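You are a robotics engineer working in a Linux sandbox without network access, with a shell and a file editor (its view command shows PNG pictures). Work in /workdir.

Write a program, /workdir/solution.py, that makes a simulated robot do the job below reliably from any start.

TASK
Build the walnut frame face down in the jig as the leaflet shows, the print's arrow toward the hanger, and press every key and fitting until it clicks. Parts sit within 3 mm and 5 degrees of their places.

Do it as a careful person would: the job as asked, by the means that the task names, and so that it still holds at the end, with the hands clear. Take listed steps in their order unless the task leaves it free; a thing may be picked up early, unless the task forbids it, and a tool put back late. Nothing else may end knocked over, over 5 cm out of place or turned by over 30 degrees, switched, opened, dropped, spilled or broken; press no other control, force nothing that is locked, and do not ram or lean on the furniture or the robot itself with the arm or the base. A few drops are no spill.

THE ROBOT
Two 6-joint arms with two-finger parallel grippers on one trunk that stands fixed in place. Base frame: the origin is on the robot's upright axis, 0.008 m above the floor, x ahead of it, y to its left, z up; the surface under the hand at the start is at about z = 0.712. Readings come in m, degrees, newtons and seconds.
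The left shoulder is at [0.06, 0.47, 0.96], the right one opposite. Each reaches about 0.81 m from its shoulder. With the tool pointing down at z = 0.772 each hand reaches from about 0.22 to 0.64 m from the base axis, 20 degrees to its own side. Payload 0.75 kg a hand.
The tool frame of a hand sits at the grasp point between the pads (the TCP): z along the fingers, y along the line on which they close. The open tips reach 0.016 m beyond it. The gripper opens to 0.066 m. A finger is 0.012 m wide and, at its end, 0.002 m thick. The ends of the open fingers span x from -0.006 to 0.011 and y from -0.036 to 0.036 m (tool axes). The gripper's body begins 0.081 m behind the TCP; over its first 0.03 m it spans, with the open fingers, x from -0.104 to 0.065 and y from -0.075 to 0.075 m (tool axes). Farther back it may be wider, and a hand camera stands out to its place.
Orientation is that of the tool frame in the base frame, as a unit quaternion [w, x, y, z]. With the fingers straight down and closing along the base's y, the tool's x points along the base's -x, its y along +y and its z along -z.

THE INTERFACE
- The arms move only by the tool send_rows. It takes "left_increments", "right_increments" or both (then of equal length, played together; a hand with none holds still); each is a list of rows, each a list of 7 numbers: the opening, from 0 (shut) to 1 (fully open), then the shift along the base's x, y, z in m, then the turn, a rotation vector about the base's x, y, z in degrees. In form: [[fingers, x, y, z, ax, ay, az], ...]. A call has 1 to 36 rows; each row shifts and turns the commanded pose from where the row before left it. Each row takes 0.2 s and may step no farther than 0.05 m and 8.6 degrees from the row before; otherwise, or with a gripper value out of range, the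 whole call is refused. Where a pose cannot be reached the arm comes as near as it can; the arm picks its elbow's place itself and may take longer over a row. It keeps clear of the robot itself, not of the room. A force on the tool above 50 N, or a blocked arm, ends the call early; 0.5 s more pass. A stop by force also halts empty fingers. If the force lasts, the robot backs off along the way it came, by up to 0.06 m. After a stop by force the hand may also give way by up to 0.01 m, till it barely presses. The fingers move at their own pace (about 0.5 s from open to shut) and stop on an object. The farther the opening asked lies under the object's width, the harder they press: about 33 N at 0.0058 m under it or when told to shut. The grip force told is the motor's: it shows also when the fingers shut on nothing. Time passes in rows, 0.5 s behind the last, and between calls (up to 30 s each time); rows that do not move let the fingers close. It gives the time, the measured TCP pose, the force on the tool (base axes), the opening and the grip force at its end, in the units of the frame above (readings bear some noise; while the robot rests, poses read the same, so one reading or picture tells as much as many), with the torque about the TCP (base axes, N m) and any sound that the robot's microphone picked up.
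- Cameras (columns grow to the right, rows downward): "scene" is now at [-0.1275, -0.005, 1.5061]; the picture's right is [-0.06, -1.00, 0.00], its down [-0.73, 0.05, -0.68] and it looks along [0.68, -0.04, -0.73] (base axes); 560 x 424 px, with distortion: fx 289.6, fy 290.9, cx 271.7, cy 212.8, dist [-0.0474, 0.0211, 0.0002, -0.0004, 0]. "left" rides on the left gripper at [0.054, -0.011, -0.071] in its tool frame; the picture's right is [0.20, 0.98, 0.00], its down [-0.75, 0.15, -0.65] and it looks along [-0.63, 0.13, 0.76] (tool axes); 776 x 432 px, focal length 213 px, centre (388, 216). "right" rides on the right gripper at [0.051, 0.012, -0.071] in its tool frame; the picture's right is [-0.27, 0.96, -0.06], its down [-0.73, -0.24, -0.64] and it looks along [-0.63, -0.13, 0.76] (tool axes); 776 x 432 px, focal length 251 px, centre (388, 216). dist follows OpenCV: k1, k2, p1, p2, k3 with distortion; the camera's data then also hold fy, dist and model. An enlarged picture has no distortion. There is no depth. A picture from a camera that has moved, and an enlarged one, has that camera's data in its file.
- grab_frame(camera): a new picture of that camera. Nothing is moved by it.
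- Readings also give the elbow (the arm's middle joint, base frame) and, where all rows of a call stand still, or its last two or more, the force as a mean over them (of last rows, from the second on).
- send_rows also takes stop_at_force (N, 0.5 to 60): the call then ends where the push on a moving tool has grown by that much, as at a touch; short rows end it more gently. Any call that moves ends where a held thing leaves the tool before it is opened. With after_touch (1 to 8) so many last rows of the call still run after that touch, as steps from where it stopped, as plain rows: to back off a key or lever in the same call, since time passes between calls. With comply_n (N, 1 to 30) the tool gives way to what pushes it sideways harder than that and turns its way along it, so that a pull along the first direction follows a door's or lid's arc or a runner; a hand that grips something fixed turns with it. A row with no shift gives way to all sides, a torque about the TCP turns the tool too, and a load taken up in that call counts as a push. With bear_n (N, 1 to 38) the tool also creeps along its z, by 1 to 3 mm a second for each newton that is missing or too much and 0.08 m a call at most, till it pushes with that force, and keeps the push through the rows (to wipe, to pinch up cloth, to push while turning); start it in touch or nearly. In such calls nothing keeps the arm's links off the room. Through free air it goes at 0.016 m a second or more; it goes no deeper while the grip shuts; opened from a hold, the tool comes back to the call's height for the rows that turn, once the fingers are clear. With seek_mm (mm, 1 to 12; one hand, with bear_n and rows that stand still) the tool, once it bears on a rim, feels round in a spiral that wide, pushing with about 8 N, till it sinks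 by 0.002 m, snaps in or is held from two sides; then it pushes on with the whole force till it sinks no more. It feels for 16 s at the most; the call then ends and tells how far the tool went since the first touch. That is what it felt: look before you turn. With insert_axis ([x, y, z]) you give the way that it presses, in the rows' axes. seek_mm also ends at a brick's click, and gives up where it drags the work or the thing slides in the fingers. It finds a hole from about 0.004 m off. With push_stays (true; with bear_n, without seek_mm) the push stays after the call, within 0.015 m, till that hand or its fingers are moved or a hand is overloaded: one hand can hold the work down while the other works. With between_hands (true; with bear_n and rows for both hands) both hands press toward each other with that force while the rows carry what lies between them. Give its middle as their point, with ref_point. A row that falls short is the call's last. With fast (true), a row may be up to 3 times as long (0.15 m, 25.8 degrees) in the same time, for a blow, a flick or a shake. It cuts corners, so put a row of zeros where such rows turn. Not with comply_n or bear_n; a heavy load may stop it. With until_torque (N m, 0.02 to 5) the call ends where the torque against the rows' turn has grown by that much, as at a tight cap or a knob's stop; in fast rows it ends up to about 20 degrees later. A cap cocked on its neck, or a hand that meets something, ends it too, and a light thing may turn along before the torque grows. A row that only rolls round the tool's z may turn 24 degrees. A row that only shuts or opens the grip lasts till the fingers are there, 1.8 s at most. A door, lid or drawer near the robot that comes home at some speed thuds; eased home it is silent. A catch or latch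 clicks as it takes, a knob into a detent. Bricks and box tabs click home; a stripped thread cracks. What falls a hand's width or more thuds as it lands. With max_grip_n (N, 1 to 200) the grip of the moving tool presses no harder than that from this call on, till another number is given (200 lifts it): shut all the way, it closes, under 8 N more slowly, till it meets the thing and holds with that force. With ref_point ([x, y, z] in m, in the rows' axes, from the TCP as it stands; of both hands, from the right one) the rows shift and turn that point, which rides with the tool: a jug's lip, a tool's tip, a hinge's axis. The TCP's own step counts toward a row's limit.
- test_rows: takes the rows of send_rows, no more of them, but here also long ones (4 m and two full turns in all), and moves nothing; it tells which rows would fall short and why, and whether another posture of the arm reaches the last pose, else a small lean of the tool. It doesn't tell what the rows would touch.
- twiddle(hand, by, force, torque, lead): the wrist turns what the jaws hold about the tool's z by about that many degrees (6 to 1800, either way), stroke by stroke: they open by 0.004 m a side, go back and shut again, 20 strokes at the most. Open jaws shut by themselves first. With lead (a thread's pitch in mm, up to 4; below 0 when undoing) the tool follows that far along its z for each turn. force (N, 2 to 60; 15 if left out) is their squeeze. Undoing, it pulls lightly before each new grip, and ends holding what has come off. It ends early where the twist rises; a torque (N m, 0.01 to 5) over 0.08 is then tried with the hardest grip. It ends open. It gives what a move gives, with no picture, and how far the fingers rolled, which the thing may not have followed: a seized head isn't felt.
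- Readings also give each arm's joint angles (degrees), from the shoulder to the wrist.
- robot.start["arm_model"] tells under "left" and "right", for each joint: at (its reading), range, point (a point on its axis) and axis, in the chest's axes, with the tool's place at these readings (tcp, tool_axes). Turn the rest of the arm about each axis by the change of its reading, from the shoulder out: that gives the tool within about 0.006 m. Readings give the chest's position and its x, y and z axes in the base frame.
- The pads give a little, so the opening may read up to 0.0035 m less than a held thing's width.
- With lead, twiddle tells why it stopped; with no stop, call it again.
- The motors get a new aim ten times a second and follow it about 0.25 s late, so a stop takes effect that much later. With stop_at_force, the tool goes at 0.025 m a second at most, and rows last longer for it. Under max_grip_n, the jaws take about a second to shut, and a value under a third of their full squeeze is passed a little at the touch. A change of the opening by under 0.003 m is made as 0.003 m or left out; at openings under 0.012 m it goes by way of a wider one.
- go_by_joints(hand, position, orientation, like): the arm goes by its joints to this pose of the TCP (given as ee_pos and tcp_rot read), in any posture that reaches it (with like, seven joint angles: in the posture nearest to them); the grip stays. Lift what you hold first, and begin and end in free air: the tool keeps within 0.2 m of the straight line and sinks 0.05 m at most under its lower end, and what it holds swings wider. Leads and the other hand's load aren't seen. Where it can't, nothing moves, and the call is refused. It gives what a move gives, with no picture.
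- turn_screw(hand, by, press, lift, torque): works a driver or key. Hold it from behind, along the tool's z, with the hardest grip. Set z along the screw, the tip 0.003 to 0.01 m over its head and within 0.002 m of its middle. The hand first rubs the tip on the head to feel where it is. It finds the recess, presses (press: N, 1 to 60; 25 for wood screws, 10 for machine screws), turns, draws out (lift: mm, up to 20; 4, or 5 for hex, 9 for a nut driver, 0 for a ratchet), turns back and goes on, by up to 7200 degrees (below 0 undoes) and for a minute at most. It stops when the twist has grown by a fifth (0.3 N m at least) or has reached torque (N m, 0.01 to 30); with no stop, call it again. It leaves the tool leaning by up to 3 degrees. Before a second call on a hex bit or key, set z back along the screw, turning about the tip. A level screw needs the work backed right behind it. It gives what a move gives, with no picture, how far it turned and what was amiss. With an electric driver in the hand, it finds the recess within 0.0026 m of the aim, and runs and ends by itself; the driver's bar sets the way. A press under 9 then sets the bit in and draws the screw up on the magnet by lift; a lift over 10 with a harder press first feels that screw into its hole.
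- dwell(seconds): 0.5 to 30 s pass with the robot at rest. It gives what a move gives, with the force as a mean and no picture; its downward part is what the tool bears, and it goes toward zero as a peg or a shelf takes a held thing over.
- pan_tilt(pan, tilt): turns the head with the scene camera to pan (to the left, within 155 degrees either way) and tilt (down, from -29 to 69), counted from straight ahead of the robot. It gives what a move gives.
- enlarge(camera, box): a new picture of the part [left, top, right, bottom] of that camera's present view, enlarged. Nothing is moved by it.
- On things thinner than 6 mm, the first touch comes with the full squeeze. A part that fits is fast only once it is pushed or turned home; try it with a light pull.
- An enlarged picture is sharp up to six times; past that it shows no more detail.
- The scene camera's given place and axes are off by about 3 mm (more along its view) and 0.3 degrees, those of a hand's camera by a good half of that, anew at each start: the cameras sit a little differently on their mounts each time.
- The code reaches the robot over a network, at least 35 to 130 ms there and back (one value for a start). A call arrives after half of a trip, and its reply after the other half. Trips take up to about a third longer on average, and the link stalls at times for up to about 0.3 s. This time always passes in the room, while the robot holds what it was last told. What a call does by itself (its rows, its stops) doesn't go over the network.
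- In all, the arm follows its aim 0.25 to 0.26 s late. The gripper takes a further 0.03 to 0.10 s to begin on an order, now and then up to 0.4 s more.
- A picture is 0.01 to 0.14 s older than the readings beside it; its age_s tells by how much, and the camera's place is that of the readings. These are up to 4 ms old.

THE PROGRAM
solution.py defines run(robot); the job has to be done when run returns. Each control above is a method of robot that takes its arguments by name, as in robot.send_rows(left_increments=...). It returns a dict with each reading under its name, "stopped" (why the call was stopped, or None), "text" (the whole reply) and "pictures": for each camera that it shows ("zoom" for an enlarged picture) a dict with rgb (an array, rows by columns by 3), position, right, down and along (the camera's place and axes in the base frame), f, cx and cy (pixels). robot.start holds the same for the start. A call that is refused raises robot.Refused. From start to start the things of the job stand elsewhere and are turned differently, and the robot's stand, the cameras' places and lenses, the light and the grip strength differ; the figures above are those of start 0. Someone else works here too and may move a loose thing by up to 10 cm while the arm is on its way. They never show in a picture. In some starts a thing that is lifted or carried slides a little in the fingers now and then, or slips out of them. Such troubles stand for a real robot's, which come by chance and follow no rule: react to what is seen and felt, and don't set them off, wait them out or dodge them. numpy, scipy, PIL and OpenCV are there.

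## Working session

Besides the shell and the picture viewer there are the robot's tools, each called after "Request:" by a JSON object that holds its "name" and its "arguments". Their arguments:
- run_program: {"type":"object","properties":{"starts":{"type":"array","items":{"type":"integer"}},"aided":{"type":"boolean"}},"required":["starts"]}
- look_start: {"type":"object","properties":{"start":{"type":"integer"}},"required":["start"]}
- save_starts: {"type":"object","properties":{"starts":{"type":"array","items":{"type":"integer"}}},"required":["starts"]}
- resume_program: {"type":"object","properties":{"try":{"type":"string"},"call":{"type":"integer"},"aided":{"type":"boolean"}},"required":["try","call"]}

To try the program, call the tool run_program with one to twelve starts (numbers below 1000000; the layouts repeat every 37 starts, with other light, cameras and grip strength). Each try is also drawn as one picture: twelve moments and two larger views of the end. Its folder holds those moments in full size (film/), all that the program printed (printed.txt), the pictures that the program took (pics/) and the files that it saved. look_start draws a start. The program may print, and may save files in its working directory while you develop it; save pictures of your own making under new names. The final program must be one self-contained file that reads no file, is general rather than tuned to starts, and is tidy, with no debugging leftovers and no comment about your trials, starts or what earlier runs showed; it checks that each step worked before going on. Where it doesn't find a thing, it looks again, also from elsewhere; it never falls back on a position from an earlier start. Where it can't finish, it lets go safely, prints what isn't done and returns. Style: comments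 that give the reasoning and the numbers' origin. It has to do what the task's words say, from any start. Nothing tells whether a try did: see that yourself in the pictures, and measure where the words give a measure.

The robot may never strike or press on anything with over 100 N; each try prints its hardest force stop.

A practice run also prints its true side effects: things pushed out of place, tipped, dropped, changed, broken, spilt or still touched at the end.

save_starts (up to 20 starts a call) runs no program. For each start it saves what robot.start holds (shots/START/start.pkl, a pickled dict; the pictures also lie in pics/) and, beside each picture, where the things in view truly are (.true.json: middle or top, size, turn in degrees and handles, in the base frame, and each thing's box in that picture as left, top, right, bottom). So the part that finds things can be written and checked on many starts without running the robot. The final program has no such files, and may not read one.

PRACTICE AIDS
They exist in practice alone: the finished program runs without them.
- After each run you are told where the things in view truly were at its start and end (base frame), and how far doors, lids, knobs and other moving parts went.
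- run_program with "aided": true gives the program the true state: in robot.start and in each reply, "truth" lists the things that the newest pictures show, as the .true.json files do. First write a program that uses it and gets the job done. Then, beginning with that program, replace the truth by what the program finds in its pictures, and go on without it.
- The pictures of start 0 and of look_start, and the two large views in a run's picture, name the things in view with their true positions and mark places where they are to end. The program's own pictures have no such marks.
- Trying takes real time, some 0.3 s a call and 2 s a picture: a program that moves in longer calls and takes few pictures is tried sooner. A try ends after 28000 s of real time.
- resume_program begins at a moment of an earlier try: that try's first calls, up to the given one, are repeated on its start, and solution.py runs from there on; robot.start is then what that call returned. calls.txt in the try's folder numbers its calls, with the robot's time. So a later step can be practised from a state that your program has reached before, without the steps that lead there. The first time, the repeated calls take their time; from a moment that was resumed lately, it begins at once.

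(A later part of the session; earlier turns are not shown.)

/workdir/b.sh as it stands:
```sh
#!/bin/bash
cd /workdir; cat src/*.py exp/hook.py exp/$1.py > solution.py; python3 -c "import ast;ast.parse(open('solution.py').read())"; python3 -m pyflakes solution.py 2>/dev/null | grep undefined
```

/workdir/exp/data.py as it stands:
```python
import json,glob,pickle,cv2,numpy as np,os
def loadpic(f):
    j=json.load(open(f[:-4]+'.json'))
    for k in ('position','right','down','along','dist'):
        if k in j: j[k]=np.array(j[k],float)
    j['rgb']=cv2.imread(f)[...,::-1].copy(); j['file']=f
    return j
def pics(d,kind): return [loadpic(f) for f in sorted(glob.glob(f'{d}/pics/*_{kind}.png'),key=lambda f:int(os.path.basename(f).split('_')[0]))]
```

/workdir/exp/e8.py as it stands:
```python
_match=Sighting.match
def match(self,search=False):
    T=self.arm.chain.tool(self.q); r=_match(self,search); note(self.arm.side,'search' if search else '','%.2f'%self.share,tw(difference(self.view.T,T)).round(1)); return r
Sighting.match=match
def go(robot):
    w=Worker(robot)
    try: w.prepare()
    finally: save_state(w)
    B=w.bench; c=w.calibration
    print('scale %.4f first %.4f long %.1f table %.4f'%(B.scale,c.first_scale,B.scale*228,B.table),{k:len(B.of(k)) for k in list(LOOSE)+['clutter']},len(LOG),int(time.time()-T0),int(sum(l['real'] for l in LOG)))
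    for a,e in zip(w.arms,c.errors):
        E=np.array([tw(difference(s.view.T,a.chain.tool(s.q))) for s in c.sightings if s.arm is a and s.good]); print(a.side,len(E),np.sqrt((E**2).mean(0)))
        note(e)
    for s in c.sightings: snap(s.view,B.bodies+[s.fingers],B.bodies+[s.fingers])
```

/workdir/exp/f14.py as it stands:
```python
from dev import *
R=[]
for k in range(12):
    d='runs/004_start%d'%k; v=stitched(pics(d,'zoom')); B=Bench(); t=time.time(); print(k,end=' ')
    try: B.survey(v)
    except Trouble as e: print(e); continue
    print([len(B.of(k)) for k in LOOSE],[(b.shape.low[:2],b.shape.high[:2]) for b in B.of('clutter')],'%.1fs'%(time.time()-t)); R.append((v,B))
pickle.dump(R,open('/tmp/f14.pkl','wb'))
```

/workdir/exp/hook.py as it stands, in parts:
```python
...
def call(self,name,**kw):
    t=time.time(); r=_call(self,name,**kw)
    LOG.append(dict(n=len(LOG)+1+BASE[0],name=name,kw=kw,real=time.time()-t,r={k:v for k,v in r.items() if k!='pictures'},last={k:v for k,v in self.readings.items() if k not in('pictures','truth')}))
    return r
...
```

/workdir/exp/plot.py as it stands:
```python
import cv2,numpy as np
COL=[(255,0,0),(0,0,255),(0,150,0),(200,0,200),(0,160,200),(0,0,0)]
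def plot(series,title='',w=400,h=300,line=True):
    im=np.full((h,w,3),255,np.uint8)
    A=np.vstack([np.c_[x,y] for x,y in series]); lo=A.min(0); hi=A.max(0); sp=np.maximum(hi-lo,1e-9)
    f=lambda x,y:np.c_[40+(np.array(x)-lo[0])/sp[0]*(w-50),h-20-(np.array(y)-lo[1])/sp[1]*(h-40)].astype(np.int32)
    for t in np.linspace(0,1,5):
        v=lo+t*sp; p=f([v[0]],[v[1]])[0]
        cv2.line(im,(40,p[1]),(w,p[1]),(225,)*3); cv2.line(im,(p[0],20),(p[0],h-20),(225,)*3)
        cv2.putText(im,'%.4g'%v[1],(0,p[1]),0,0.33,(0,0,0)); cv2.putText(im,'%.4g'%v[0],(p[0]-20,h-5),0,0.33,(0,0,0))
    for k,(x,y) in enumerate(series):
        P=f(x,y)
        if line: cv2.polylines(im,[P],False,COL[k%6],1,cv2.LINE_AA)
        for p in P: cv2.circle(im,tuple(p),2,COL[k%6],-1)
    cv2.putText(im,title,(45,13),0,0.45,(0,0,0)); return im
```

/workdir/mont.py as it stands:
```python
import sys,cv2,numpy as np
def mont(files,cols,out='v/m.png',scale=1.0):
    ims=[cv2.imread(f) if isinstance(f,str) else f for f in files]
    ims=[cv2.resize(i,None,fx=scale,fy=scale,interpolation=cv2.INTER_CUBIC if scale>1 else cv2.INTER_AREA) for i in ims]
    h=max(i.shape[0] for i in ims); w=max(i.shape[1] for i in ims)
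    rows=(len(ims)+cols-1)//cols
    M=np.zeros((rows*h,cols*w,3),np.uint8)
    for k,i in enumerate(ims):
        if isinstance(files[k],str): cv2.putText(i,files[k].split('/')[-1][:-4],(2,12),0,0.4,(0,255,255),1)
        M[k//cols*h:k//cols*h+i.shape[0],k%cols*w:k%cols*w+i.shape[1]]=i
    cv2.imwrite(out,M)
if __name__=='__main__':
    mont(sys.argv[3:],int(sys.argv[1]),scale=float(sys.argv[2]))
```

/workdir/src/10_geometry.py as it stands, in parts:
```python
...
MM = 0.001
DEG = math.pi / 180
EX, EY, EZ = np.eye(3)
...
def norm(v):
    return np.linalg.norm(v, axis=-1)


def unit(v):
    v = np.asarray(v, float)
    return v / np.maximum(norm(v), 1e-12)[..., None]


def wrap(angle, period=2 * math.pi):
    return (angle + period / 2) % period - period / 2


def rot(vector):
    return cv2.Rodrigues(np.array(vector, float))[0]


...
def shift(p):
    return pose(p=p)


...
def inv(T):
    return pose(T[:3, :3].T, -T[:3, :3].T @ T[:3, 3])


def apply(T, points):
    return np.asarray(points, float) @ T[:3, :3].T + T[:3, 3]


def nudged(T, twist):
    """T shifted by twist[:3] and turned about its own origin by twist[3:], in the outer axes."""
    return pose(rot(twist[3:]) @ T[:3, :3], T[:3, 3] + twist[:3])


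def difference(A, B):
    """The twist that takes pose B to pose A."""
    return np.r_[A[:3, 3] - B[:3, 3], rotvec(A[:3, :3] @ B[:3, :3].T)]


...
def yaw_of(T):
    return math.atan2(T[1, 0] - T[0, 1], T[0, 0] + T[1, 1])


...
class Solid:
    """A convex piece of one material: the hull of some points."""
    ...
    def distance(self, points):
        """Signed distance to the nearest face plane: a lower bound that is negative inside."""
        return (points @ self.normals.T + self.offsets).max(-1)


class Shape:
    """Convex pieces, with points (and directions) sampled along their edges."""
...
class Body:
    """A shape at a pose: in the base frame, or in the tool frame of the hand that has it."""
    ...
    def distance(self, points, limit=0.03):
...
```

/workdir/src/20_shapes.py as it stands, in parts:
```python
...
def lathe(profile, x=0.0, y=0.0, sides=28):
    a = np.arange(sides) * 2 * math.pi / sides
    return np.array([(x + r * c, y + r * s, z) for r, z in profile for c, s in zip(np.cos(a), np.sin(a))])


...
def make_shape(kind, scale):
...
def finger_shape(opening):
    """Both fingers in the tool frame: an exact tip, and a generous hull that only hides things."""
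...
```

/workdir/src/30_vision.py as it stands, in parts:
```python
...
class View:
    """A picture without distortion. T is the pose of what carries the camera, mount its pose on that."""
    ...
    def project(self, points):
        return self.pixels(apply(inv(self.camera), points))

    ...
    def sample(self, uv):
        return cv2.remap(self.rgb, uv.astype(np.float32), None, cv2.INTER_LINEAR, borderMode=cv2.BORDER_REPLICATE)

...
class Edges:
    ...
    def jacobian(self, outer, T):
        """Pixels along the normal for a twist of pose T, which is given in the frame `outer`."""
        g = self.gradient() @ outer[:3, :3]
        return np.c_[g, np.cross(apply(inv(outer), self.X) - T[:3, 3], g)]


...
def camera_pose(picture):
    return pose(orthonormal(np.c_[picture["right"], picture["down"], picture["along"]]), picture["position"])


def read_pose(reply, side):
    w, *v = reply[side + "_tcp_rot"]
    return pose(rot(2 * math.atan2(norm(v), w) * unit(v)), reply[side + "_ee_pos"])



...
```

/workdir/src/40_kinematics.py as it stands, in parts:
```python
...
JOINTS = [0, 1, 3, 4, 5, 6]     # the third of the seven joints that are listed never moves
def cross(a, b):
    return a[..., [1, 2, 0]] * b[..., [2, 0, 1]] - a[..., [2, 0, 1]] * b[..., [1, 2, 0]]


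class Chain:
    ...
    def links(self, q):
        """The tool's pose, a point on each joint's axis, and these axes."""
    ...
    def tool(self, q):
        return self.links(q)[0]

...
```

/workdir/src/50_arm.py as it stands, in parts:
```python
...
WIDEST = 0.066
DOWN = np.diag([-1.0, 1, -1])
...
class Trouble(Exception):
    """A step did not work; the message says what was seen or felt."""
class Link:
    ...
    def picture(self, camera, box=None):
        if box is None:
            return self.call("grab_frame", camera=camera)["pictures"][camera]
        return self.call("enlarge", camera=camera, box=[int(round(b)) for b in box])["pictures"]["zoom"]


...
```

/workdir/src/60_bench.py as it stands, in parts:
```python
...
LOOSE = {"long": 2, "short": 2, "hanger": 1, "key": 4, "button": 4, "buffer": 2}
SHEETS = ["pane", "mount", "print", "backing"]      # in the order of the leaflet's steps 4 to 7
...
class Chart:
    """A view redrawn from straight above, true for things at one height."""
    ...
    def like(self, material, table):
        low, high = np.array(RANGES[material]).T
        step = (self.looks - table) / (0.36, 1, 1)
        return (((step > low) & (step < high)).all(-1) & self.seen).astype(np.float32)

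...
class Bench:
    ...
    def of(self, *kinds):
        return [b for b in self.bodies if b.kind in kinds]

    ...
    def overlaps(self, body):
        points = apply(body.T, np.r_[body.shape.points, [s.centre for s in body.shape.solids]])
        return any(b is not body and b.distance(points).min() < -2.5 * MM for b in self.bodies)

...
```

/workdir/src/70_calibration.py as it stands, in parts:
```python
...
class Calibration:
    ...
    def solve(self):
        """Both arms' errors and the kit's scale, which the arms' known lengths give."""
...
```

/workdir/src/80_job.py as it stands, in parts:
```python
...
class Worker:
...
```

```bash
cd /workdir && cat > rep <<'EOF'
#!/usr/bin/env python3
"""stdin: '@@@ file' / old / '===' / new ...  'A...B' in old (own line '...') spans from A to B. old '$' appends."""
import sys,re,glob
for block in re.split(r'^@@@ ',sys.stdin.read(),flags=re.M)[1:]:
    name,rest=block.split('\n',1); f=name if '/' in name else glob.glob('/workdir/src/%s*'%name)[0]
    old,new=re.split(r'^===\n',rest,maxsplit=1,flags=re.M); s=open(f).read()
    if old=='$\n': open(f,'w').write(s.rstrip('\n')+'\n'+new); continue
    if new: old,new=old[:-1],new[:-1]
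    parts=old.split('\n...\n')
    if s.count(parts[0])!=1: print('FAILED',s.count(parts[0]),name,repr(parts[0][:70])); open('/tmp/failed_%s.txt'%abs(hash(old)),'w').write(block); continue
    i=s.index(parts[0]); j=i+len(parts[0])
    if len(parts)>1:
        if parts[1].strip()=='$': j=len(s); new+='\n'
        elif parts[1] not in s[j:]: print('FAILED end',name,repr(parts[1][:70])); open('/tmp/failed_%s.txt'%abs(hash(old)),'w').write(block); continue
        else: j=s.index(parts[1],j)+len(parts[1])
    open(f,'w').write(s[:i]+new+s[j:])
EOF
chmod +x rep; ./rep <<'EOF'
@@@ 20
def hand_shape(opening):
...
$
===
def hand_shape(opening):
    """The whole hand in the tool frame: the fingers; and rail, camera, bracket and wrist, each 5 mm oversize."""
    blocks = [box((-25, 25), (-80, 80), (-115, -76)),
              np.r_[box((42, 70), (-26, 26), (-92, -61)), box((15,), (-20, 20), (-112, -80))],
              np.r_[box((-109,), (-27, 27), (-125, -87)), box((-20,), (-27, 27), (-150, -104))],
              box((-31, 31), (-36, 36), (-215, -110))]
    return Shape(finger_shape(opening).solids + [Solid(b * MM, "unknown") for b in blocks], 5 * MM, 2 * MM)
@@@ 10
    def __init__(self, solids, spacing):
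===
    def __init__(self, solids, spacing, grain=4 * MM):
@@@ 10
        self.radius = norm(self.corners - self.centre).max()
===
        self.radius = norm(self.corners - self.centre).max()
        both = np.r_[self.corners, self.points]
        self.probes = both[np.unique(np.round(both / grain), axis=0, return_index=True)[1]]
@@@ 10
$
===

    def gap(self, other, limit=0.03):
        """The room between two bodies, up to limit."""
        if norm(self.middle - other.middle) > self.shape.radius + other.shape.radius + limit:
            return limit
        return min(a.distance(apply(b.T, b.shape.probes), limit).min() for a, b in ((self, other), (other, self)))

    def at(self, T):
        return Body(self.kind, self.shape, T)
@@@ 50
class Arm:
...
$
===
class Arm:
    # Friction stops each joint short of its command by this much, whichever way it turns, and
    # its load holds it off by the sag. Both were read from the joints in slow moves.
    PLAY = np.radians([0.13, 1.1, 0.32, 0.25, 0.25, 0.25])
    SAG = np.radians([0, 1.5, 0.37, 0, 0, 0])

    def __init__(self, link, bench, side):
        start = link.robot.start
        self.link, self.bench, self.side, self.sign = link, bench, side, 1 if side == "left" else -1
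        self.nominal = self.chain = Chain(start, side)      # as the motors tell it, and as it truly is
        self.trim = np.eye(4)                               # what a look has added at this posture
        self.shoulder = self.nominal.points[1]
        self.lens = start["pictures"][side]
        self.mount = inv(read_pose(start, side)) @ camera_pose(self.lens)
        self.command = self.joints - self.SAG
        self.opening = WIDEST
        self.held = None

    def reading(self, name):
        return np.array(self.link.readings[f"{self.side}_{name}"])

    @property
    def width(self):
        return float(self.reading("grip_width"))

    @property
    def joints(self):
        """The joint readings, refined to agree with the tool's pose, which is told more finely."""
        rough = np.radians(self.reading("joint angles"))[JOINTS]
        fine = self.nominal.solve(read_pose(self.link.readings, self.side), rough)
        return rough if fine is None or np.abs(fine - rough).max() > 1.5 * DEG else fine

    @property
    def pose(self):
        return self.trim @ self.chain.tool(self.joints)

    # ----- planning

    def allowed(self, q):
        """Within the joints' ranges, with elbow and wrist bent enough for rows to steer them."""
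        margin = np.radians([5, 2, 12, 8, 8, 4])
        return q is not None and (q > self.chain.low + margin).all() and (q < self.chain.high - margin).all() and q[4] > 12 * DEG

    def reach(self, T):
        """The joint angles, elbow up and wrist bent downward, that put the tool at T, or None."""
        out = apply(T, -0.2 * EZ) - self.chain.points[1]        # the wrist lies 0.2 m behind the TCP
        if not 0.17 < norm(out[:2]) < norm(out) + 1e-9 < 0.606:
            return None
        azimuth, fold = math.atan2(out[1], out[0]), math.acos(norm(out) / 0.606)
        rise = math.asin(out[2] / norm(out))
        # Upper arm and forearm are equally long; the upper arm rises at 78.8 degrees at reading 0.
        q = np.array([-self.sign * azimuth, 78.8 * DEG - rise - fold, 11.2 * DEG + 2 * fold, 0, 0, 0])
        _, _, axes = self.chain.links(q)
        ahead = -self.sign * axes[3]
        q[4] = math.acos(np.clip(ahead @ T[:3, 2], -1, 1))
        q[3] = math.atan2(cross(axes[4], cross(ahead, T[:3, 2])) @ axes[3], axes[4] @ cross(ahead, T[:3, 2]))
        q[5] = -self.sign * yaw_of(inv(self.chain.tool(q)) @ T)
        q = self.chain.solve(T, q)
        if q is not None:
            q[5] = wrap(q[5])
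        return q if self.allowed(q) else None

    def within_reach(self, T):
        """T, drawn in toward the shoulder as far as needed."""
        inward = unit((self.shoulder - T[:3, 3]) * (1, 1, 0))
        for pull in np.arange(0, 0.3, 0.015):
            if self.reach(shift(inward * pull) @ T) is not None:
                return shift(inward * pull) @ T
        raise Trouble(f"a pose is out of the {self.side} arm's reach")

    def room(self, q, skip=()):
        """The room around the hand, its load and the forearm at these joint angles."""
        T, joints, _ = self.chain.links(q)
        movers = [hand_at(T, max(self.opening, self.width))] + ([self.held.at(T @ self.held.T)] if self.held else [])
        return min(self.bench.room(movers, skip), self.forearm_room(joints))

    def forearm_room(self, joints):
        points = np.linspace(joints[2], joints[4], 12)      # its axis; it is 0.04 m in radius at most
        return min((b.distance(points, 0.07).min() for b in self.bench.bodies), default=0.07) - 0.04

    def line(self, T, q=None, step=0.015):
        """Joint angles along the straight way to T, from q or from where the arm is."""
        q = self.joints if q is None else q
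        start = self.chain.tool(q)
        change = difference(inv(self.trim) @ T, start)
        path = []
        for share in np.linspace(0, 1, 2 + int(max(norm(change[:3]) / step, norm(change[3:]) / (7 * DEG))))[1:]:
            q = self.chain.solve(nudged(start, share * change), q)
            if q is None or (q < self.chain.low).any() or (q > self.chain.high).any():
                raise Trouble(f"a straight move is out of the {self.side} arm's reach")
            path.append(q)
        return path

    def is_clear(self, path, margin):
        for a, b in zip(path, path[1:]):
            count = 2 + int(np.abs(b - a) @ (0.7, 0.7, 0.45, 0.25, 0.25, 0.12) / 0.035)     # lever arms in m
            if any(self.room(q) < margin for q in np.linspace(a, b, count)[1:]):
                return False
        return True

    def route(self, T):
        """Up, across and down to T, as low as leaves 2 cm of room on the way across."""
        here, goal = self.joints, self.reach(T)
        if goal is None:
            raise Trouble(f"a pose is out of the {self.side} arm's reach")

        def climb(q, height, pull):
            P = self.chain.tool(q)
            rise = max(0.02, self.bench.table + height - P[2, 3])
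            path = [q]
            for up, inward in ((rise / 2, 0), (rise, 0)) + ((rise, pull),) * (pull > 0):
                way = EZ * up + unit((self.shoulder - P[:3, 3]) * (1, 1, 0)) * inward
                path += self.line(self.within_reach(shift(way) @ P), path[-1], 0.038)
            return path

        for pull, height in itertools.product((0, 0.12), np.arange(0.06, 0.43, 0.04)):
            try:
                up, down = climb(here, height, pull), climb(goal, height, pull)
            except Trouble:
                continue
            if self.is_clear([up[-1], down[-1]], 0.02) and all(self.is_clear(p, min(0.006, self.room(p[0]) - MM)) for p in (up, down)):
                return up[1:] + down[::-1]
        raise Trouble(f"the {self.side} arm has no clear way")

    # ----- moving

    def rows(self, commands, step):
        """Rows that take the command through these joint angles, by straight lines in joint space."""
        rows, T = [], self.nominal.tool(self.command)
        for goal in commands:
            start = self.command
            speed = np.array([self.nominal.jacobian(q)[1] @ (goal - start) for q in np.linspace(start, goal, 5)])
            n = 1 + int(max(norm(speed[:, :3]).max() / step, norm(speed[:, 3:]).max() / (8.2 * DEG)))
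            for q in np.linspace(start, goal, n + 1)[1:]:
                T, before = self.nominal.tool(q), T
                change = difference(T, before)
                rows.append([self.opening / WIDEST, *change[:3].tolist(), *(change[3:] / DEG).tolist()])
            self.command = goal
        return rows

    def still(self, count):
        return [[self.opening / WIDEST, 0, 0, 0, 0, 0, 0]] * count

    def send(self, rows, **options):
        for first in range(0, len(rows), 36):
            reply = self.link.call("send_rows", **{self.side + "_increments": rows[first:first + 36]}, **options)
            if reply["stopped"]:
                break
        return reply

    def follow(self, path, step=0.04):
        """Move the joints through path, leading each by its play so that it comes to rest on the goal."""
        before, command, commands = self.joints, self.command, []
        for goal in path:
            # A joint that is within 0.2 mm of its goal is best left in the middle of its play.
            way = np.sign(goal - before) * (np.abs(goal - before) > np.radians([0.02, 0.02, 0.03, 0.06, 0.06, 0.3]))
            lead = way * self.PLAY - self.SAG
            if np.abs(before + lead - command).max() > DEG:
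                commands.append(command + 0.9 * (before + lead - command))      # first take up the play
            command, before = goal + lead, goal
            commands.append(command)
        reply = self.send(self.rows(commands, step) + self.still(1))
        if reply["stopped"]:
            self.command = self.joints - self.SAG
            raise Trouble(f"the {self.side} arm was stopped: {reply['stopped']}")
        # What is missed is partly drift of the command, which stays, and partly jitter, which doesn't.
        # The shoulder's play varies with its load, so that only its way down tells the drift.
        missed = np.clip(before - self.joints, -4 * DEG, 4 * DEG)
        self.command = self.command - missed * np.where(np.abs(missed) > 0.6 * DEG, 0.95, 0.65) * (1, way[1] > 0, 1, 1, 1, 1)

    def travel(self, T):
        self.trim = np.eye(4)
        self.follow(self.route(T))

    def straight(self, T, step=0.015):
        self.follow(self.line(T, step=step))

    def park(self):
        """Beside the bench, out of the scene camera's view and of the other arm's way."""
        T = pose(tool_axes(self.sign * 30, 0), (0.25, self.sign * 0.58, 1.02))
        if norm(self.pose[:3, 3] - T[:3, 3]) > 0.07:
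            self.travel(T)

    def grip(self, opening, **options):
        self.opening = float(np.clip(opening, 0, WIDEST))
        self.send(self.still(3), **options)
        return self.width

    # ----- seeing

    def look(self, at=None, radius=0.03):
        """A picture by the hand's camera: all of its view, or enlarged about a point."""
        box = None
        if at is not None:
            whole = View(self.lens, self.pose, self.mount)
            ring = whole.project(at + radius * np.r_[np.eye(3), -np.eye(3)])
            half = whole.size * np.clip((np.ptp(ring, axis=0) / whole.size).max(), 0.2, 1) / 2
            middle = np.clip((ring.min(0) + ring.max(0)) / 2, half, whole.size - half)
            box = np.r_[middle - half, middle + half]
        return View(self.link.picture(self.side, box), self.pose, self.mount, self.side)

    def riders(self):
        """What moves with the camera and shows in its pictures: the fingers, then any load."""
        return [Body("fingers", finger_shape(self.width), np.eye(4), self.side)] + ([self.held] if self.held else [])


def hand_at(T, opening):
    return Body("hand", hand_shape(round(opening, 3)), T)


def tool_axes(heading, lean, roll=0.0, sway=0.0):
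    """Fingers down, leaning so that they point toward heading, swayed to its left and rolled (degrees)."""
    return rot(EZ * heading * DEG) @ rot(EX * sway * DEG) @ rot(-EY * lean * DEG) @ DOWN @ rot(EZ * roll * DEG)
@@@ 60
    def table_look(self
===
    def room(self, movers, skip=()):
        """The least room between these bodies and the bench or anything on it."""
        gaps = [apply(m.T, m.shape.corners)[:, 2].min() - self.table for m in movers]
        return min(gaps + [m.gap(b) for m in movers for b in self.bodies if b not in skip])

    def rescale(self, factor):
        """Make everything larger about the jig's middle."""
        origin = self.jig.T[:3, 3].copy()
        self.scale *= factor
        self.table = origin[2] + factor * (self.table - origin[2])
        for body in self.of("jig", "rack", *LOOSE, *SHEETS):
            body.T = shift((factor - 1) * (body.T[:3, 3] - origin)) @ body.T
            body.shape = make_shape(body.kind, self.scale)

    def table_look(self
@@@ 60
            body.score = score
            if score > 0.6 and
===
            if score > ENOUGH.get(kind, 0.6) and
@@@ 60
        self.rejected = [b for s, b in scored if b not in found and not self.overlaps(b)]
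===
@@@ 60
        self.rack_match = match
===
@@@ 60
          "buffer": ("white", 12, lathe([(7, 0)])[:, :2])}
===
          "buffer": ("white", 12, lathe([(7, 0)])[:, :2])}
ENOUGH = {"buffer": 0.45}       # the share of edges that must show; a buffer's shaded side is as dull as the table
@@@ 60
        dark = cv2.morphologyEx(chart.like("black", table).astype(np.uint8), cv2.MORPH_OPEN, np.ones((9, 9)))
===
        dark = (chart.like("table", table) + chart.like("walnut", table) == 0) & (chart.looks[..., 0] < table[0]) & chart.seen
        dark = cv2.morphologyEx(dark.astype(np.uint8), cv2.MORPH_OPEN, np.ones((15, 15)))
@@@ 60
which stands clear; each slot's sheet by its colour.
===
which stands clear, and then fitted together with its sheets.
EOF
./b.sh e8; python3 exp/f14.py
cat > exp/fake.py <<'EOF'
from dev import *
class Fake:
    Refused=KeyError
    def __init__(s,k): s.start=pickle.load(open('/workdir/shots/%d/start.pkl'%k,'rb'))
def fake_worker(k,B):
    w=Worker(Fake(k)); w.bench=B
    for a in w.arms: a.bench=B
    return w
if __name__=='__main__':
    v,B=pickle.load(open('/tmp/f14.pkl','rb'))[0]; w=fake_worker(0,B)
    t=time.time(); print(w.left.room(w.left.joints),time.time()-t)
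    for a,p in ((w.left,(0.45,0.3,0.8)),(w.right,(0.45,0.0,0.8)),(w.right,(.25,-.58,1.02))):
        t=time.time(); P=a.route(a.within_reach(pose(tool_axes(-30*a.sign,10),p))); print(len(P),time.time()-t,len(a.rows(P,.04)))
EOF
python3 exp/fake.py
```

```text
0 [2, 2, 1, 4, 3, 2] [(array([ 0.78, -0.39]), array([ 0.83, -0.29])), (array([0.43, 0.5 ]), array([0.55, 0.58])), (array([0.79, 0.51]), array([0.83, 0.63]))] 6.5s
1 [2, 2, 1, 3, 4, 2] [(array([0.49, 0.51]), array([0.55, 0.57]))] 8.2s
2 [2, 1, 1, 3, 2, 2] [(array([ 0.31, -0.4 ]), array([ 0.61, -0.21])), (array([ 0.47, -0.13]), array([ 0.59, -0.05])), (array([0.7 , 0.45]), array([0.83, 0.75])), (array([0.33, 0.53]), array([0.49, 0.69]))] 8.1s
3 [2, 2, 1, 4, 3, 2] [(array([ 0.71, -0.45]), array([ 0.78, -0.38])), (array([0.49, 0.47]), array([0.61, 0.54]))] 6.5s
4 [2, 2, 1, 4, 4, 2] [(array([0.45, 0.47]), array([0.58, 0.55]))] 6.1s
5 [2, 2, 1, 4, 3, 2] [(array([ 0.76, -0.1 ]), array([ 0.83, -0.03])), (array([0.44, 0.6 ]), array([0.61, 0.75]))] 6.3s
6 [2, 2, 1, 4, 4, 2] [(array([0.45, 0.55]), array([0.59, 0.63]))] 8.9s
7 [2, 2, 1, 4, 4, 2] [(array([0.42, 0.46]), array([0.54, 0.54]))] 7.7s
8 [2, 2, 1, 4, 3, 1] [(array([ 0.33, -0.54]), array([ 0.53, -0.44])), (array([0.76, 0.14]), array([0.83, 0.22])), (array([0.43, 0.47]), array([0.54, 0.54]))] 8.9s
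9 [2, 2, 1, 4, 4, 2] [(array([0.48, 0.46]), array([0.54, 0.51]))] 6.5s
10 [2, 2, 1, 4, 4, 2] [(array([0.43, 0.47]), array([0.6, 0.6]))] 6.6s
11 [2, 2, 1, 4, 4, 2] [(array([0.43, 0.57]), array([0.57, 0.66]))] 6.9s
0.03 0.008542537689208984
5 0.04949212074279785 13
5 0.04721188545227051 17
5 0.03567242622375488 24
```

```bash
cd /workdir && python3 - <<'EOF'
import json,glob
seen={}
for k in range(27):
    for f in glob.glob('shots/%d/pics/*.true.json'%k):
        for t in json.load(open(f))['things']:
            seen.setdefault(t['name'],[]).append((k,t))
for n,v in seen.items(): print(n,len(v),v[0][0],{a:b for a,b in v[0][1].items() if a in('size',)})
EOF
cat > exp/f16.py <<'EOF'
from dev import *
R=pickle.load(open('/tmp/f14.pkl','rb')); ims=[]
for k,(v,B) in enumerate(R):
    t=B.table_look(v); c=Chart(v,(0.55,0.55),(0.2,0.25),B.table+0.09,2*MM)
    st=(c.looks-t)/(0.36,1,1); m=((st[...,0]<0)&(st[...,1]-st[...,2]>0.11)&(st[...,2]<0)).astype(np.uint8); m=cv2.morphologyEx(m,cv2.MORPH_OPEN,np.ones((15,15)))
    im=v.sample(v.project(c.points))[...,::-1].astype(np.uint8).copy(); cv2.drawContours(im,cv2.findContours(m,0,1)[0],-1,(0,0,255)); ims.append(np.rot90(im)[:,::-1].copy())
mont(ims,6)
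EOF
python3 exp/f16.py
```

```text
long moulding 162 0 {'size': [0.24, 0.032, 0.034]}
short moulding 162 0 {'size': [0.188, 0.032, 0.034]}
acrylic pane 81 0 {'size': [0.188, 0.135, 0.003]}
window mount 81 0 {'size': [0.188, 0.135, 0.003]}
red pickup print 81 0 {'size': [0.188, 0.135, 0.003]}
studded backing board 81 0 {'size': [0.188, 0.135, 0.01]}
dovetail key 291 0 {'size': [0.017, 0.017, 0.015]}
retaining button 303 0 {'size': [0.025, 0.025, 0.013]}
sawtooth hanger 42 0 {'size': [0.046, 0.013, 0.012]}
wall buffer 9 17 {'size': [0.015, 0.015, 0.013]}
corner sample 3 22 {'size': [0.096, 0.061, 0.016]}
```

View /workdir/v/m.png

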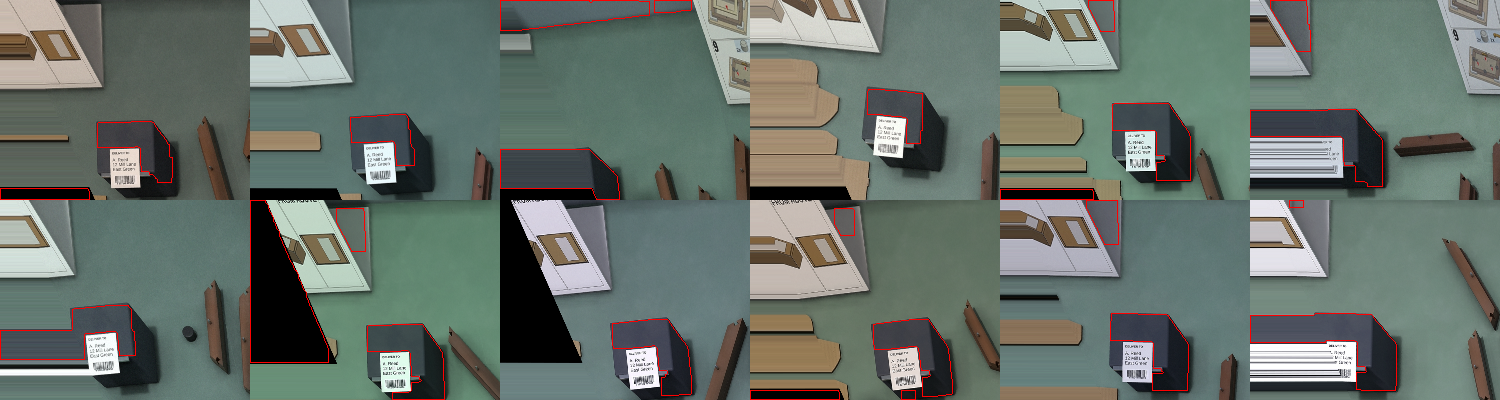

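```bash
cd /workdir && ./rep <<'EOF'
@@@ 60
    def find_clutter(self, view, table):
...
$
===
    def find_dispenser(self, view, table):
        """The blue-grey label dispenser to the left of the kit becomes a block to keep away from."""
        chart = Chart(view, (0.5, 0.56), (0.18, 0.18), self.table, 4 * MM)
        bright, red, yellow = np.moveaxis(chart.looks - table, 2, 0)
        dark = (bright < 0) & (red - yellow > 0.05) & (chart.like("walnut", table) == 0) & chart.seen
        count, labels, stats, _ = cv2.connectedComponentsWithStats(cv2.morphologyEx(dark.astype(np.uint8), cv2.MORPH_OPEN, np.ones((9, 9))))
        if count > 1:
            spots = chart.points[labels == 1 + stats[1:, cv2.CC_STAT_AREA].argmax()]
            foot = spots[spots[:, 1] < spots[:, 1].min() + 0.03]
            block = box((foot[:, 0].min(), foot[:, 0].max()), foot[:, 1].min() + np.array([0.005, 0.12]), (0, 0.085))
            self.bodies.append(Body("dispenser", Shape([Solid(block, "unknown")], 0.01), shift(self.table * EZ)))
@@@ 60
self.find_clutter(view, table)
===
self.find_dispenser(view, table)
EOF
sed -i "s/'clutter'/'dispenser'/" exp/e8.py exp/f14.py; ./b.sh e8; cat > exp/f16.py <<'EOF'
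from dev import *
for v,B in pickle.load(open('/tmp/f14.pkl','rb')):
    B.find_dispenser(v,B.table_look(v)); b=B.bodies[-1]; print(b.kind,b.shape.low[:2],b.shape.high[:2],end=' ')
EOF
python3 exp/f16.py
```

```text
dispenser [0.43 0.51] [0.56 0.63] dispenser [0.44 0.5 ] [0.57 0.62] dispenser [0.36 0.63] [0.48 0.75] dispenser [0.5  0.48] [0.63 0.59] dispenser [0.45 0.48] [0.6  0.59] dispenser [0.44 0.61] [0.58 0.72] dispenser [0.46 0.56] [0.58 0.67] dispenser [0.41 0.47] [0.56 0.58] dispenser [0.42 0.47] [0.56 0.59] dispenser [0.42 0.45] [0.56 0.56] dispenser [0.43 0.48] [0.58 0.6 ] dispenser [0.43 0.58] [0.57 0.69] 
```

Request:
{"name": "run_program", "arguments": {"starts": [0,1,7], "aided": true}}

```text
start 0: the program ran to its end; ended at 121 s after 49 calls; force stops 0; side effects: none; picture: runs/011_start0/film.png
truly, at the start (base frame, m): long moulding middle [0.472, 0.16, 0.728], turned 2.0 degrees; short moulding middle [0.569, 0.224, 0.728], turned -165.0 degrees; long moulding middle [0.466, 0.415, 0.728], turned 16.0 degrees; short moulding middle [0.572, 0.328, 0.728], turned -9.0 degrees; acrylic pane middle [0.489, -0.319, 0.787], turned -88.0 degrees; window mount middle [0.531, -0.318, 0.788], turned -88.0 degrees; red pickup print middle [0.573, -0.316, 0.788], turned -88.0 degrees; studded backing board middle [0.612, -0.315, 0.788], turned -88.0 degrees; dovetail key middle [0.312, -0.147, 0.719], turned 150.0 degrees; retaining button middle [0.438, 0.278, 0.718], turned 17.0 degrees; dovetail key middle [0.386, -0.384, 0.719], turned 7.0 degrees; retaining button middle [0.324, 0.009, 0.718], turned 7.0 degrees; dovetail key middle [0.396, -0.436, 0.719], turned -156.0 degrees; dovetail key middle [0.455, -0.428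, 0.719], turned 60.0 degrees; retaining button middle [0.306, 0.068, 0.718], turned 114.0 degrees; sawtooth hanger middle [0.333, -0.232, 0.717], turned 124.0 degrees
truly, at the end (base frame, m): long moulding middle [0.472, 0.16, 0.728], turned 2.0 degrees; short moulding middle [0.569, 0.224, 0.728], turned -165.0 degrees; long moulding middle [0.466, 0.415, 0.728], turned 16.0 degrees; short moulding middle [0.572, 0.328, 0.728], turned -9.0 degrees; acrylic pane middle [0.489, -0.319, 0.787], turned -88.0 degrees; window mount middle [0.531, -0.318, 0.788], turned -88.0 degrees; red pickup print middle [0.573, -0.316, 0.788], turned -88.0 degrees; studded backing board middle [0.612, -0.315, 0.788], turned -88.0 degrees; dovetail key middle [0.312, -0.147, 0.719], turned 150.0 degrees; retaining button middle [0.438, 0.278, 0.718], turned 17.0 degrees; dovetail key middle [0.386, -0.384, 0.719], turned 7.0 degrees; retaining button middle [0.324, 0.009, 0.718], turned 7.0 degrees; dovetail key middle [0.396, -0.436, 0.719], turned -156.0 degrees; dovetail key middle [0.455, -0.428, 0.719], turned 60.0 degrees; retaining button middle [0.306, 0.068, 0.718], turned 114.0 degrees; sawtooth hanger middle [0.333, -0.232, 0.717], turned 124.0 degrees
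scale 1.0498 first 1.0361 long 239.3 table 0.7198 {'long': 2, 'short': 2, 'hanger': 1, 'key': 4, 'button': 3, 'buffer': 2, 'dispenser': 1} 49 91 71
left 9 [0.42 0.99 3.   0.34 0.3  0.07]
right 9 [0.49 0.34 1.05 0.1  0.17 0.06]

start 1: the program ran to its end; ended at 117 s after 49 calls; force stops 0; side effects: none; picture: runs/011_start1/film.png
truly, at the start (base frame, m): long moulding middle [0.472, 0.298, 0.738], turned -177.0 degrees; short moulding middle [0.422, 0.165, 0.738], turned -177.0 degrees; long moulding middle [0.456, 0.228, 0.738], turned 2.0 degrees; short moulding middle [0.418, 0.375, 0.738], turned 175.0 degrees; acrylic pane middle [0.527, -0.335, 0.793], turned -86.0 degrees; window mount middle [0.566, -0.332, 0.793], turned -86.0 degrees; red pickup print middle [0.605, -0.329, 0.793], turned -86.0 degrees; studded backing board middle [0.641, -0.326, 0.793], turned -86.0 degrees; dovetail key middle [0.325, -0.132, 0.729], turned -165.0 degrees; retaining button middle [0.496, -0.356, 0.728], turned 33.0 degrees; dovetail key middle [0.339, -0.373, 0.729], turned -15.0 degrees; retaining button middle [0.301, -0.222, 0.728], turned 140.0 degrees; dovetail key middle [0.331, 0.088, 0.729], turned -74.0 degrees; retaining button middle [0.335, -0.01, 0.728], turned 87.0 degrees; retaining button middle [0.569, -0.206, 0.728], turned 74.0 degrees; sawtooth hanger middle [0.371, -0.047, 0.728], turned 148.0 degrees
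truly, at the end (base frame, m): long moulding middle [0.472, 0.298, 0.738], turned -177.0 degrees; short moulding middle [0.422, 0.165, 0.738], turned -177.0 degrees; long moulding middle [0.456, 0.228, 0.738], turned 2.0 degrees; short moulding middle [0.418, 0.375, 0.738], turned 175.0 degrees; acrylic pane middle [0.527, -0.335, 0.793], turned -86.0 degrees; window mount middle [0.566, -0.332, 0.793], turned -86.0 degrees; red pickup print middle [0.605, -0.329, 0.793], turned -86.0 degrees; studded backing board middle [0.641, -0.326, 0.793], turned -86.0 degrees; dovetail key middle [0.325, -0.132, 0.729], turned -165.0 degrees; retaining button middle [0.496, -0.356, 0.728], turned 33.0 degrees; dovetail key middle [0.339, -0.373, 0.729], turned -15.0 degrees; retaining button middle [0.301, -0.222, 0.728], turned 140.0 degrees; retaining button middle [0.335, -0.01, 0.728], turned 87.0 degrees; retaining button middle [0.569, -0.206, 0.728], turned 74.0 degrees; sawtooth hanger middle [0.371, -0.047, 0.728], turned 148.0 degrees; wall buffer middle [0.363, -0.251, 0.729], turned 61.0 degrees
scale 0.9707 first 0.9836 long 221.3 table 0.7202 {'long': 2, 'short': 2, 'hanger': 1, 'key': 3, 'button': 4, 'buffer': 2, 'dispenser': 1} 49 89 68
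left 9 [1.25 0.77 2.65 0.26 0.37 0.06]
right 9 [0.72 0.47 1.69 0.11 0.22 0.09]

start 7: the program ran to its end; ended at 118 s after 49 calls; force stops 0; side effects: none; picture: runs/011_start7/film.png
truly, at the start (base frame, m): long moulding middle [0.521, 0.158, 0.733], turned 2.0 degrees; short moulding middle [0.478, 0.28, 0.733], turned -2.0 degrees; long moulding middle [0.463, 0.379, 0.733], turned 42.0 degrees; short moulding middle [0.453, 0.21, 0.733], turned 179.0 degrees; acrylic pane middle [0.487, -0.363, 0.79], turned -88.0 degrees; window mount middle [0.527, -0.361, 0.79], turned -88.0 degrees; red pickup print middle [0.568, -0.359, 0.79], turned -88.0 degrees; studded backing board middle [0.605, -0.358, 0.79], turned -88.0 degrees; dovetail key middle [0.325, 0.119, 0.724], turned 118.0 degrees; retaining button middle [0.284, -0.194, 0.723], turned 100.0 degrees; dovetail key middle [0.492, -0.232, 0.724], turned -150.0 degrees; retaining button middle [0.288, 0.363, 0.723], turned -9.0 degrees; dovetail key middle [0.26, 0.002, 0.724], turned 148.0 degrees; retaining button middle [0.42, -0.466, 0.723], turned -75.0 degrees; dovetail key middle [0.356, -0.304, 0.724], turned 105.0 degrees; retaining button middle [0.386, -0.398, 0.723], turned -109.0 degrees
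truly, at the end (base frame, m): long moulding middle [0.521, 0.158, 0.733], turned 2.0 degrees; short moulding middle [0.478, 0.28, 0.733], turned -2.0 degrees; long moulding middle [0.463, 0.379, 0.733], turned 42.0 degrees; short moulding middle [0.453, 0.21, 0.733], turned 179.0 degrees; acrylic pane middle [0.487, -0.363, 0.79], turned -88.0 degrees; window mount middle [0.527, -0.361, 0.79], turned -88.0 degrees; red pickup print middle [0.568, -0.359, 0.79], turned -88.0 degrees; studded backing board middle [0.605, -0.358, 0.79], turned -88.0 degrees; retaining button middle [0.284, -0.194, 0.723], turned 100.0 degrees; dovetail key middle [0.492, -0.232, 0.724], turned -150.0 degrees; retaining button middle [0.288, 0.363, 0.723], turned -9.0 degrees; retaining button middle [0.42, -0.466, 0.723], turned -75.0 degrees; dovetail key middle [0.356, -0.304, 0.724], turned 105.0 degrees; retaining button middle [0.386, -0.398, 0.723], turned -109.0 degrees; sawtooth hanger middle [0.377, 0.149, 0.723], turned -72.0 degrees; wall buffer middle [0.386, -0.285, 0.724], turned -30.0 degrees
scale 1.0006 first 0.9988 long 228.1 table 0.7200 {'long': 2, 'short': 2, 'hanger': 1, 'key': 4, 'button': 4, 'buffer': 2, 'dispenser': 1} 49 91 70
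left 9 [0.87 0.99 3.19 0.3  0.41 0.1 ]
right 9 [0.46 0.32 1.18 0.11 0.18 0.05]
```

```bash
cd /workdir; cat runs/011_start0/out.txt | cut -c1-150 | sed -n '1,18p;37,60p'; python3 mont.py 3 0.6 $(ls runs/011_start0/s0*.jpg | head -9); python3 -c "
import pickle,numpy as np
np.set_printoptions(precision=1,suppress=True)
for f in pickle.load(open('runs/011_start0/fol.pkl','rb'))[:12]: print(f['err'],np.degrees(f['q']-f['goal']))"
```

```text
[13 26s] left search 0.95 [  3.7 -12.6  12.    3.7  -5.2  -4. ]
[15 30s] left search 0.97 [-0.2  3.8 -8.2 -0.4 -1.   0.3]
[17 33s] left search 0.93 [ 3.4 -0.5 -0.4 -0.7  0.  -0.1]
[19 36s] left  0.92 [-1.6 -0.4  0.9 -0.2 -0.6 -0.2]
[21 39s] left  0.94 [-2.7  0.4  0.2 -0.1 -0.5  0.1]
[23 43s] left  0.93 [ 2.6  1.   0.8 -0.3  0.4  0.1]
[25 46s] left  0.91 [ 0.6  1.6  0.  -0.1 -0.   0.2]
[27 49s] left  0.92 [-0.7  1.6 -0.6 -0.2  0.  -0.2]
[29 53s] left  0.88 [-0.3 -1.1  0.5  0.1 -0.2  0.1]
[32 60s] right search 0.89 [-6.8  3.3 10.4  1.4  0.9 -4.5]
[34 63s] right search 0.88 [-1.1 -0.5 -2.7  0.2 -0.1  0.1]
[36 66s] right search 0.95 [-1.3 -0.5  1.8 -0.2 -0.1 -0.2]
[38 69s] right  0.88 [ 1.2 -0.3  1.5  0.1 -0.2 -0.1]
[40 72s] right  0.93 [-0.5 -1.7 -0.   0.2  0.1  0.2]
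[42 76s] right  0.94 [-0.7  0.5 -0.4 -0.1 -0.3  0.1]
[44 79s] right  0.97 [-0.9  0.2 -0.1 -0.1 -0.2  0. ]
[46 82s] right  0.99 [-0.1 -0.5  0.1  0.1  0.1  0. ]
[48 85s] right  0.90 [ 0.4  0.5  0.1 -0.1  0.1 -0. ]
[49 90s] left  0.93 [ 0.3 -1.8  9.   0.9  0.8  0.1]
[49 90s] left  0.97 [ 0.5 -1.7  0.4  0.3  0.   0.1]
[49 90s] left  0.93 [ 0.1  1.2  0.8 -0.3  0.2 -0.1]
[49 90s] left  0.92 [ 0.5 -0.1  0.   0.  -0.  -0.1]
[49 90s] left  0.94 [-0.4 -0.7 -0.2  0.1 -0.  -0. ]
[49 90s] left  0.93 [ 0.8  0.1  0.4 -0.1  0.3  0. ]
[49 90s] left  0.91 [ 0.4  0.   0.1 -0.   0.1  0.1]
[49 90s] left  0.92 [ 0.1  0.7 -0.3 -0.2 -0.  -0.1]
[49 90s] left  0.87 [-0.4 -0.5  0.5  0.1 -0.   0. ]
[49 90s] right  0.91 [ 1.   0.3  2.8 -0.2  0.3 -0. ]
[49 90s] right  0.89 [ 0.7  0.2 -0.4  0.   0.2 -0. ]
[49 91s] right  0.95 [-0.3 -0.4  1.4 -0.   0.2 -0.1]
[49 91s] right  0.87 [ 0.1  0.2  0.2  0.1 -0.1 -0.1]
[49 91s] right  0.93 [ 0.  -0.6  0.1  0.   0.1  0.1]
[49 91s] right  0.94 [-0.2  0.1 -0.3 -0.  -0.2  0.1]
[49 91s] right  0.97 [-0.5  0.2  0.1 -0.1 -0.1  0. ]
[49 91s] right  0.99 [-0.2 -0.4  0.2  0.1  0.   0. ]
[49 91s] right  0.90 [ 0.4  0.4  0.1 -0.1  0.1 -0. ]
[49 91s] state saved 49
[49 91s] [ 0.65  0.51 -0.07 -1.58 -0.61 -0.14 -1.04 -0.41  0.81  0.56 -0.36 -0.11  0.83 -0.21 -0.89 -0.    0.13 -0.3   0.64  0.01]
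[49 91s] [-0.16 -0.    0.26  0.43 -0.21  0.87 -0.6  -0.05  0.76  0.06 -0.23 -0.03 -0.41 -0.15 -1.06  0.52 -0.13  0.28 -0.2   0.05]
[ 0.2 -1.8  0.4  0.5 -0.5  0.1] [ 0.6 -0.6  0.4 -0.2 -0.4  0.8]
[ 1.8  0.5 -2.8 -0.3  0.1  0.2] [ 0.6  0.3  0.3 -0.3 -0.7  0.5]
[ 0.3  1.9 -1.9  0.1  0.3  0.1] [-0.3  0.1  0.3  0.1 -0.  -0.2]
[-0.8 -0.4 -3.2  0.1  0.5 -0.6] [-0.1  0.4 -0.1  0.4  0.1 -0.7]
[ 0.8  0.5  2.2 -0.4 -0.2  0.5] [-0.2 -0.4  0.   0.   0.1  0.3]
[-4.2  3.8 -5.8  0.7  0.   0.1] [ 0.3 -0.2  1.7 -0.9 -0.5  1. ]
[ 1.1 -3.1  0.2 -0.2  1.1 -0.1] [-0.2  1.2 -2.7  1.3  2.1 -0.7]
[ 3.3 -2.3  4.3  0.7 -0.2 -0.2] [ 0.1  0.8 -2.5 -0.6  2.1  0.1]
[-0.5  1.   0.4 -0.1  0.3  0.2] [-0.1 -0.2  0.4  0.3 -0.1 -0.1]
[ 0.6  1.  -1.7  0.2  0.4  0. ] [-0.2  0.3 -0.4  0.3  0.5 -0.2]
[ 0.3 -0.3  3.1 -0.1  0.2 -0.2] [-0.1 -0.2 -0.4 -0.2  0.7  0.2]
[ 0.2 -0.5  1.8  0.4 -0.7  0.1] [ 0.1 -0.6  0.1 -0.  -0.3  0.2]
```

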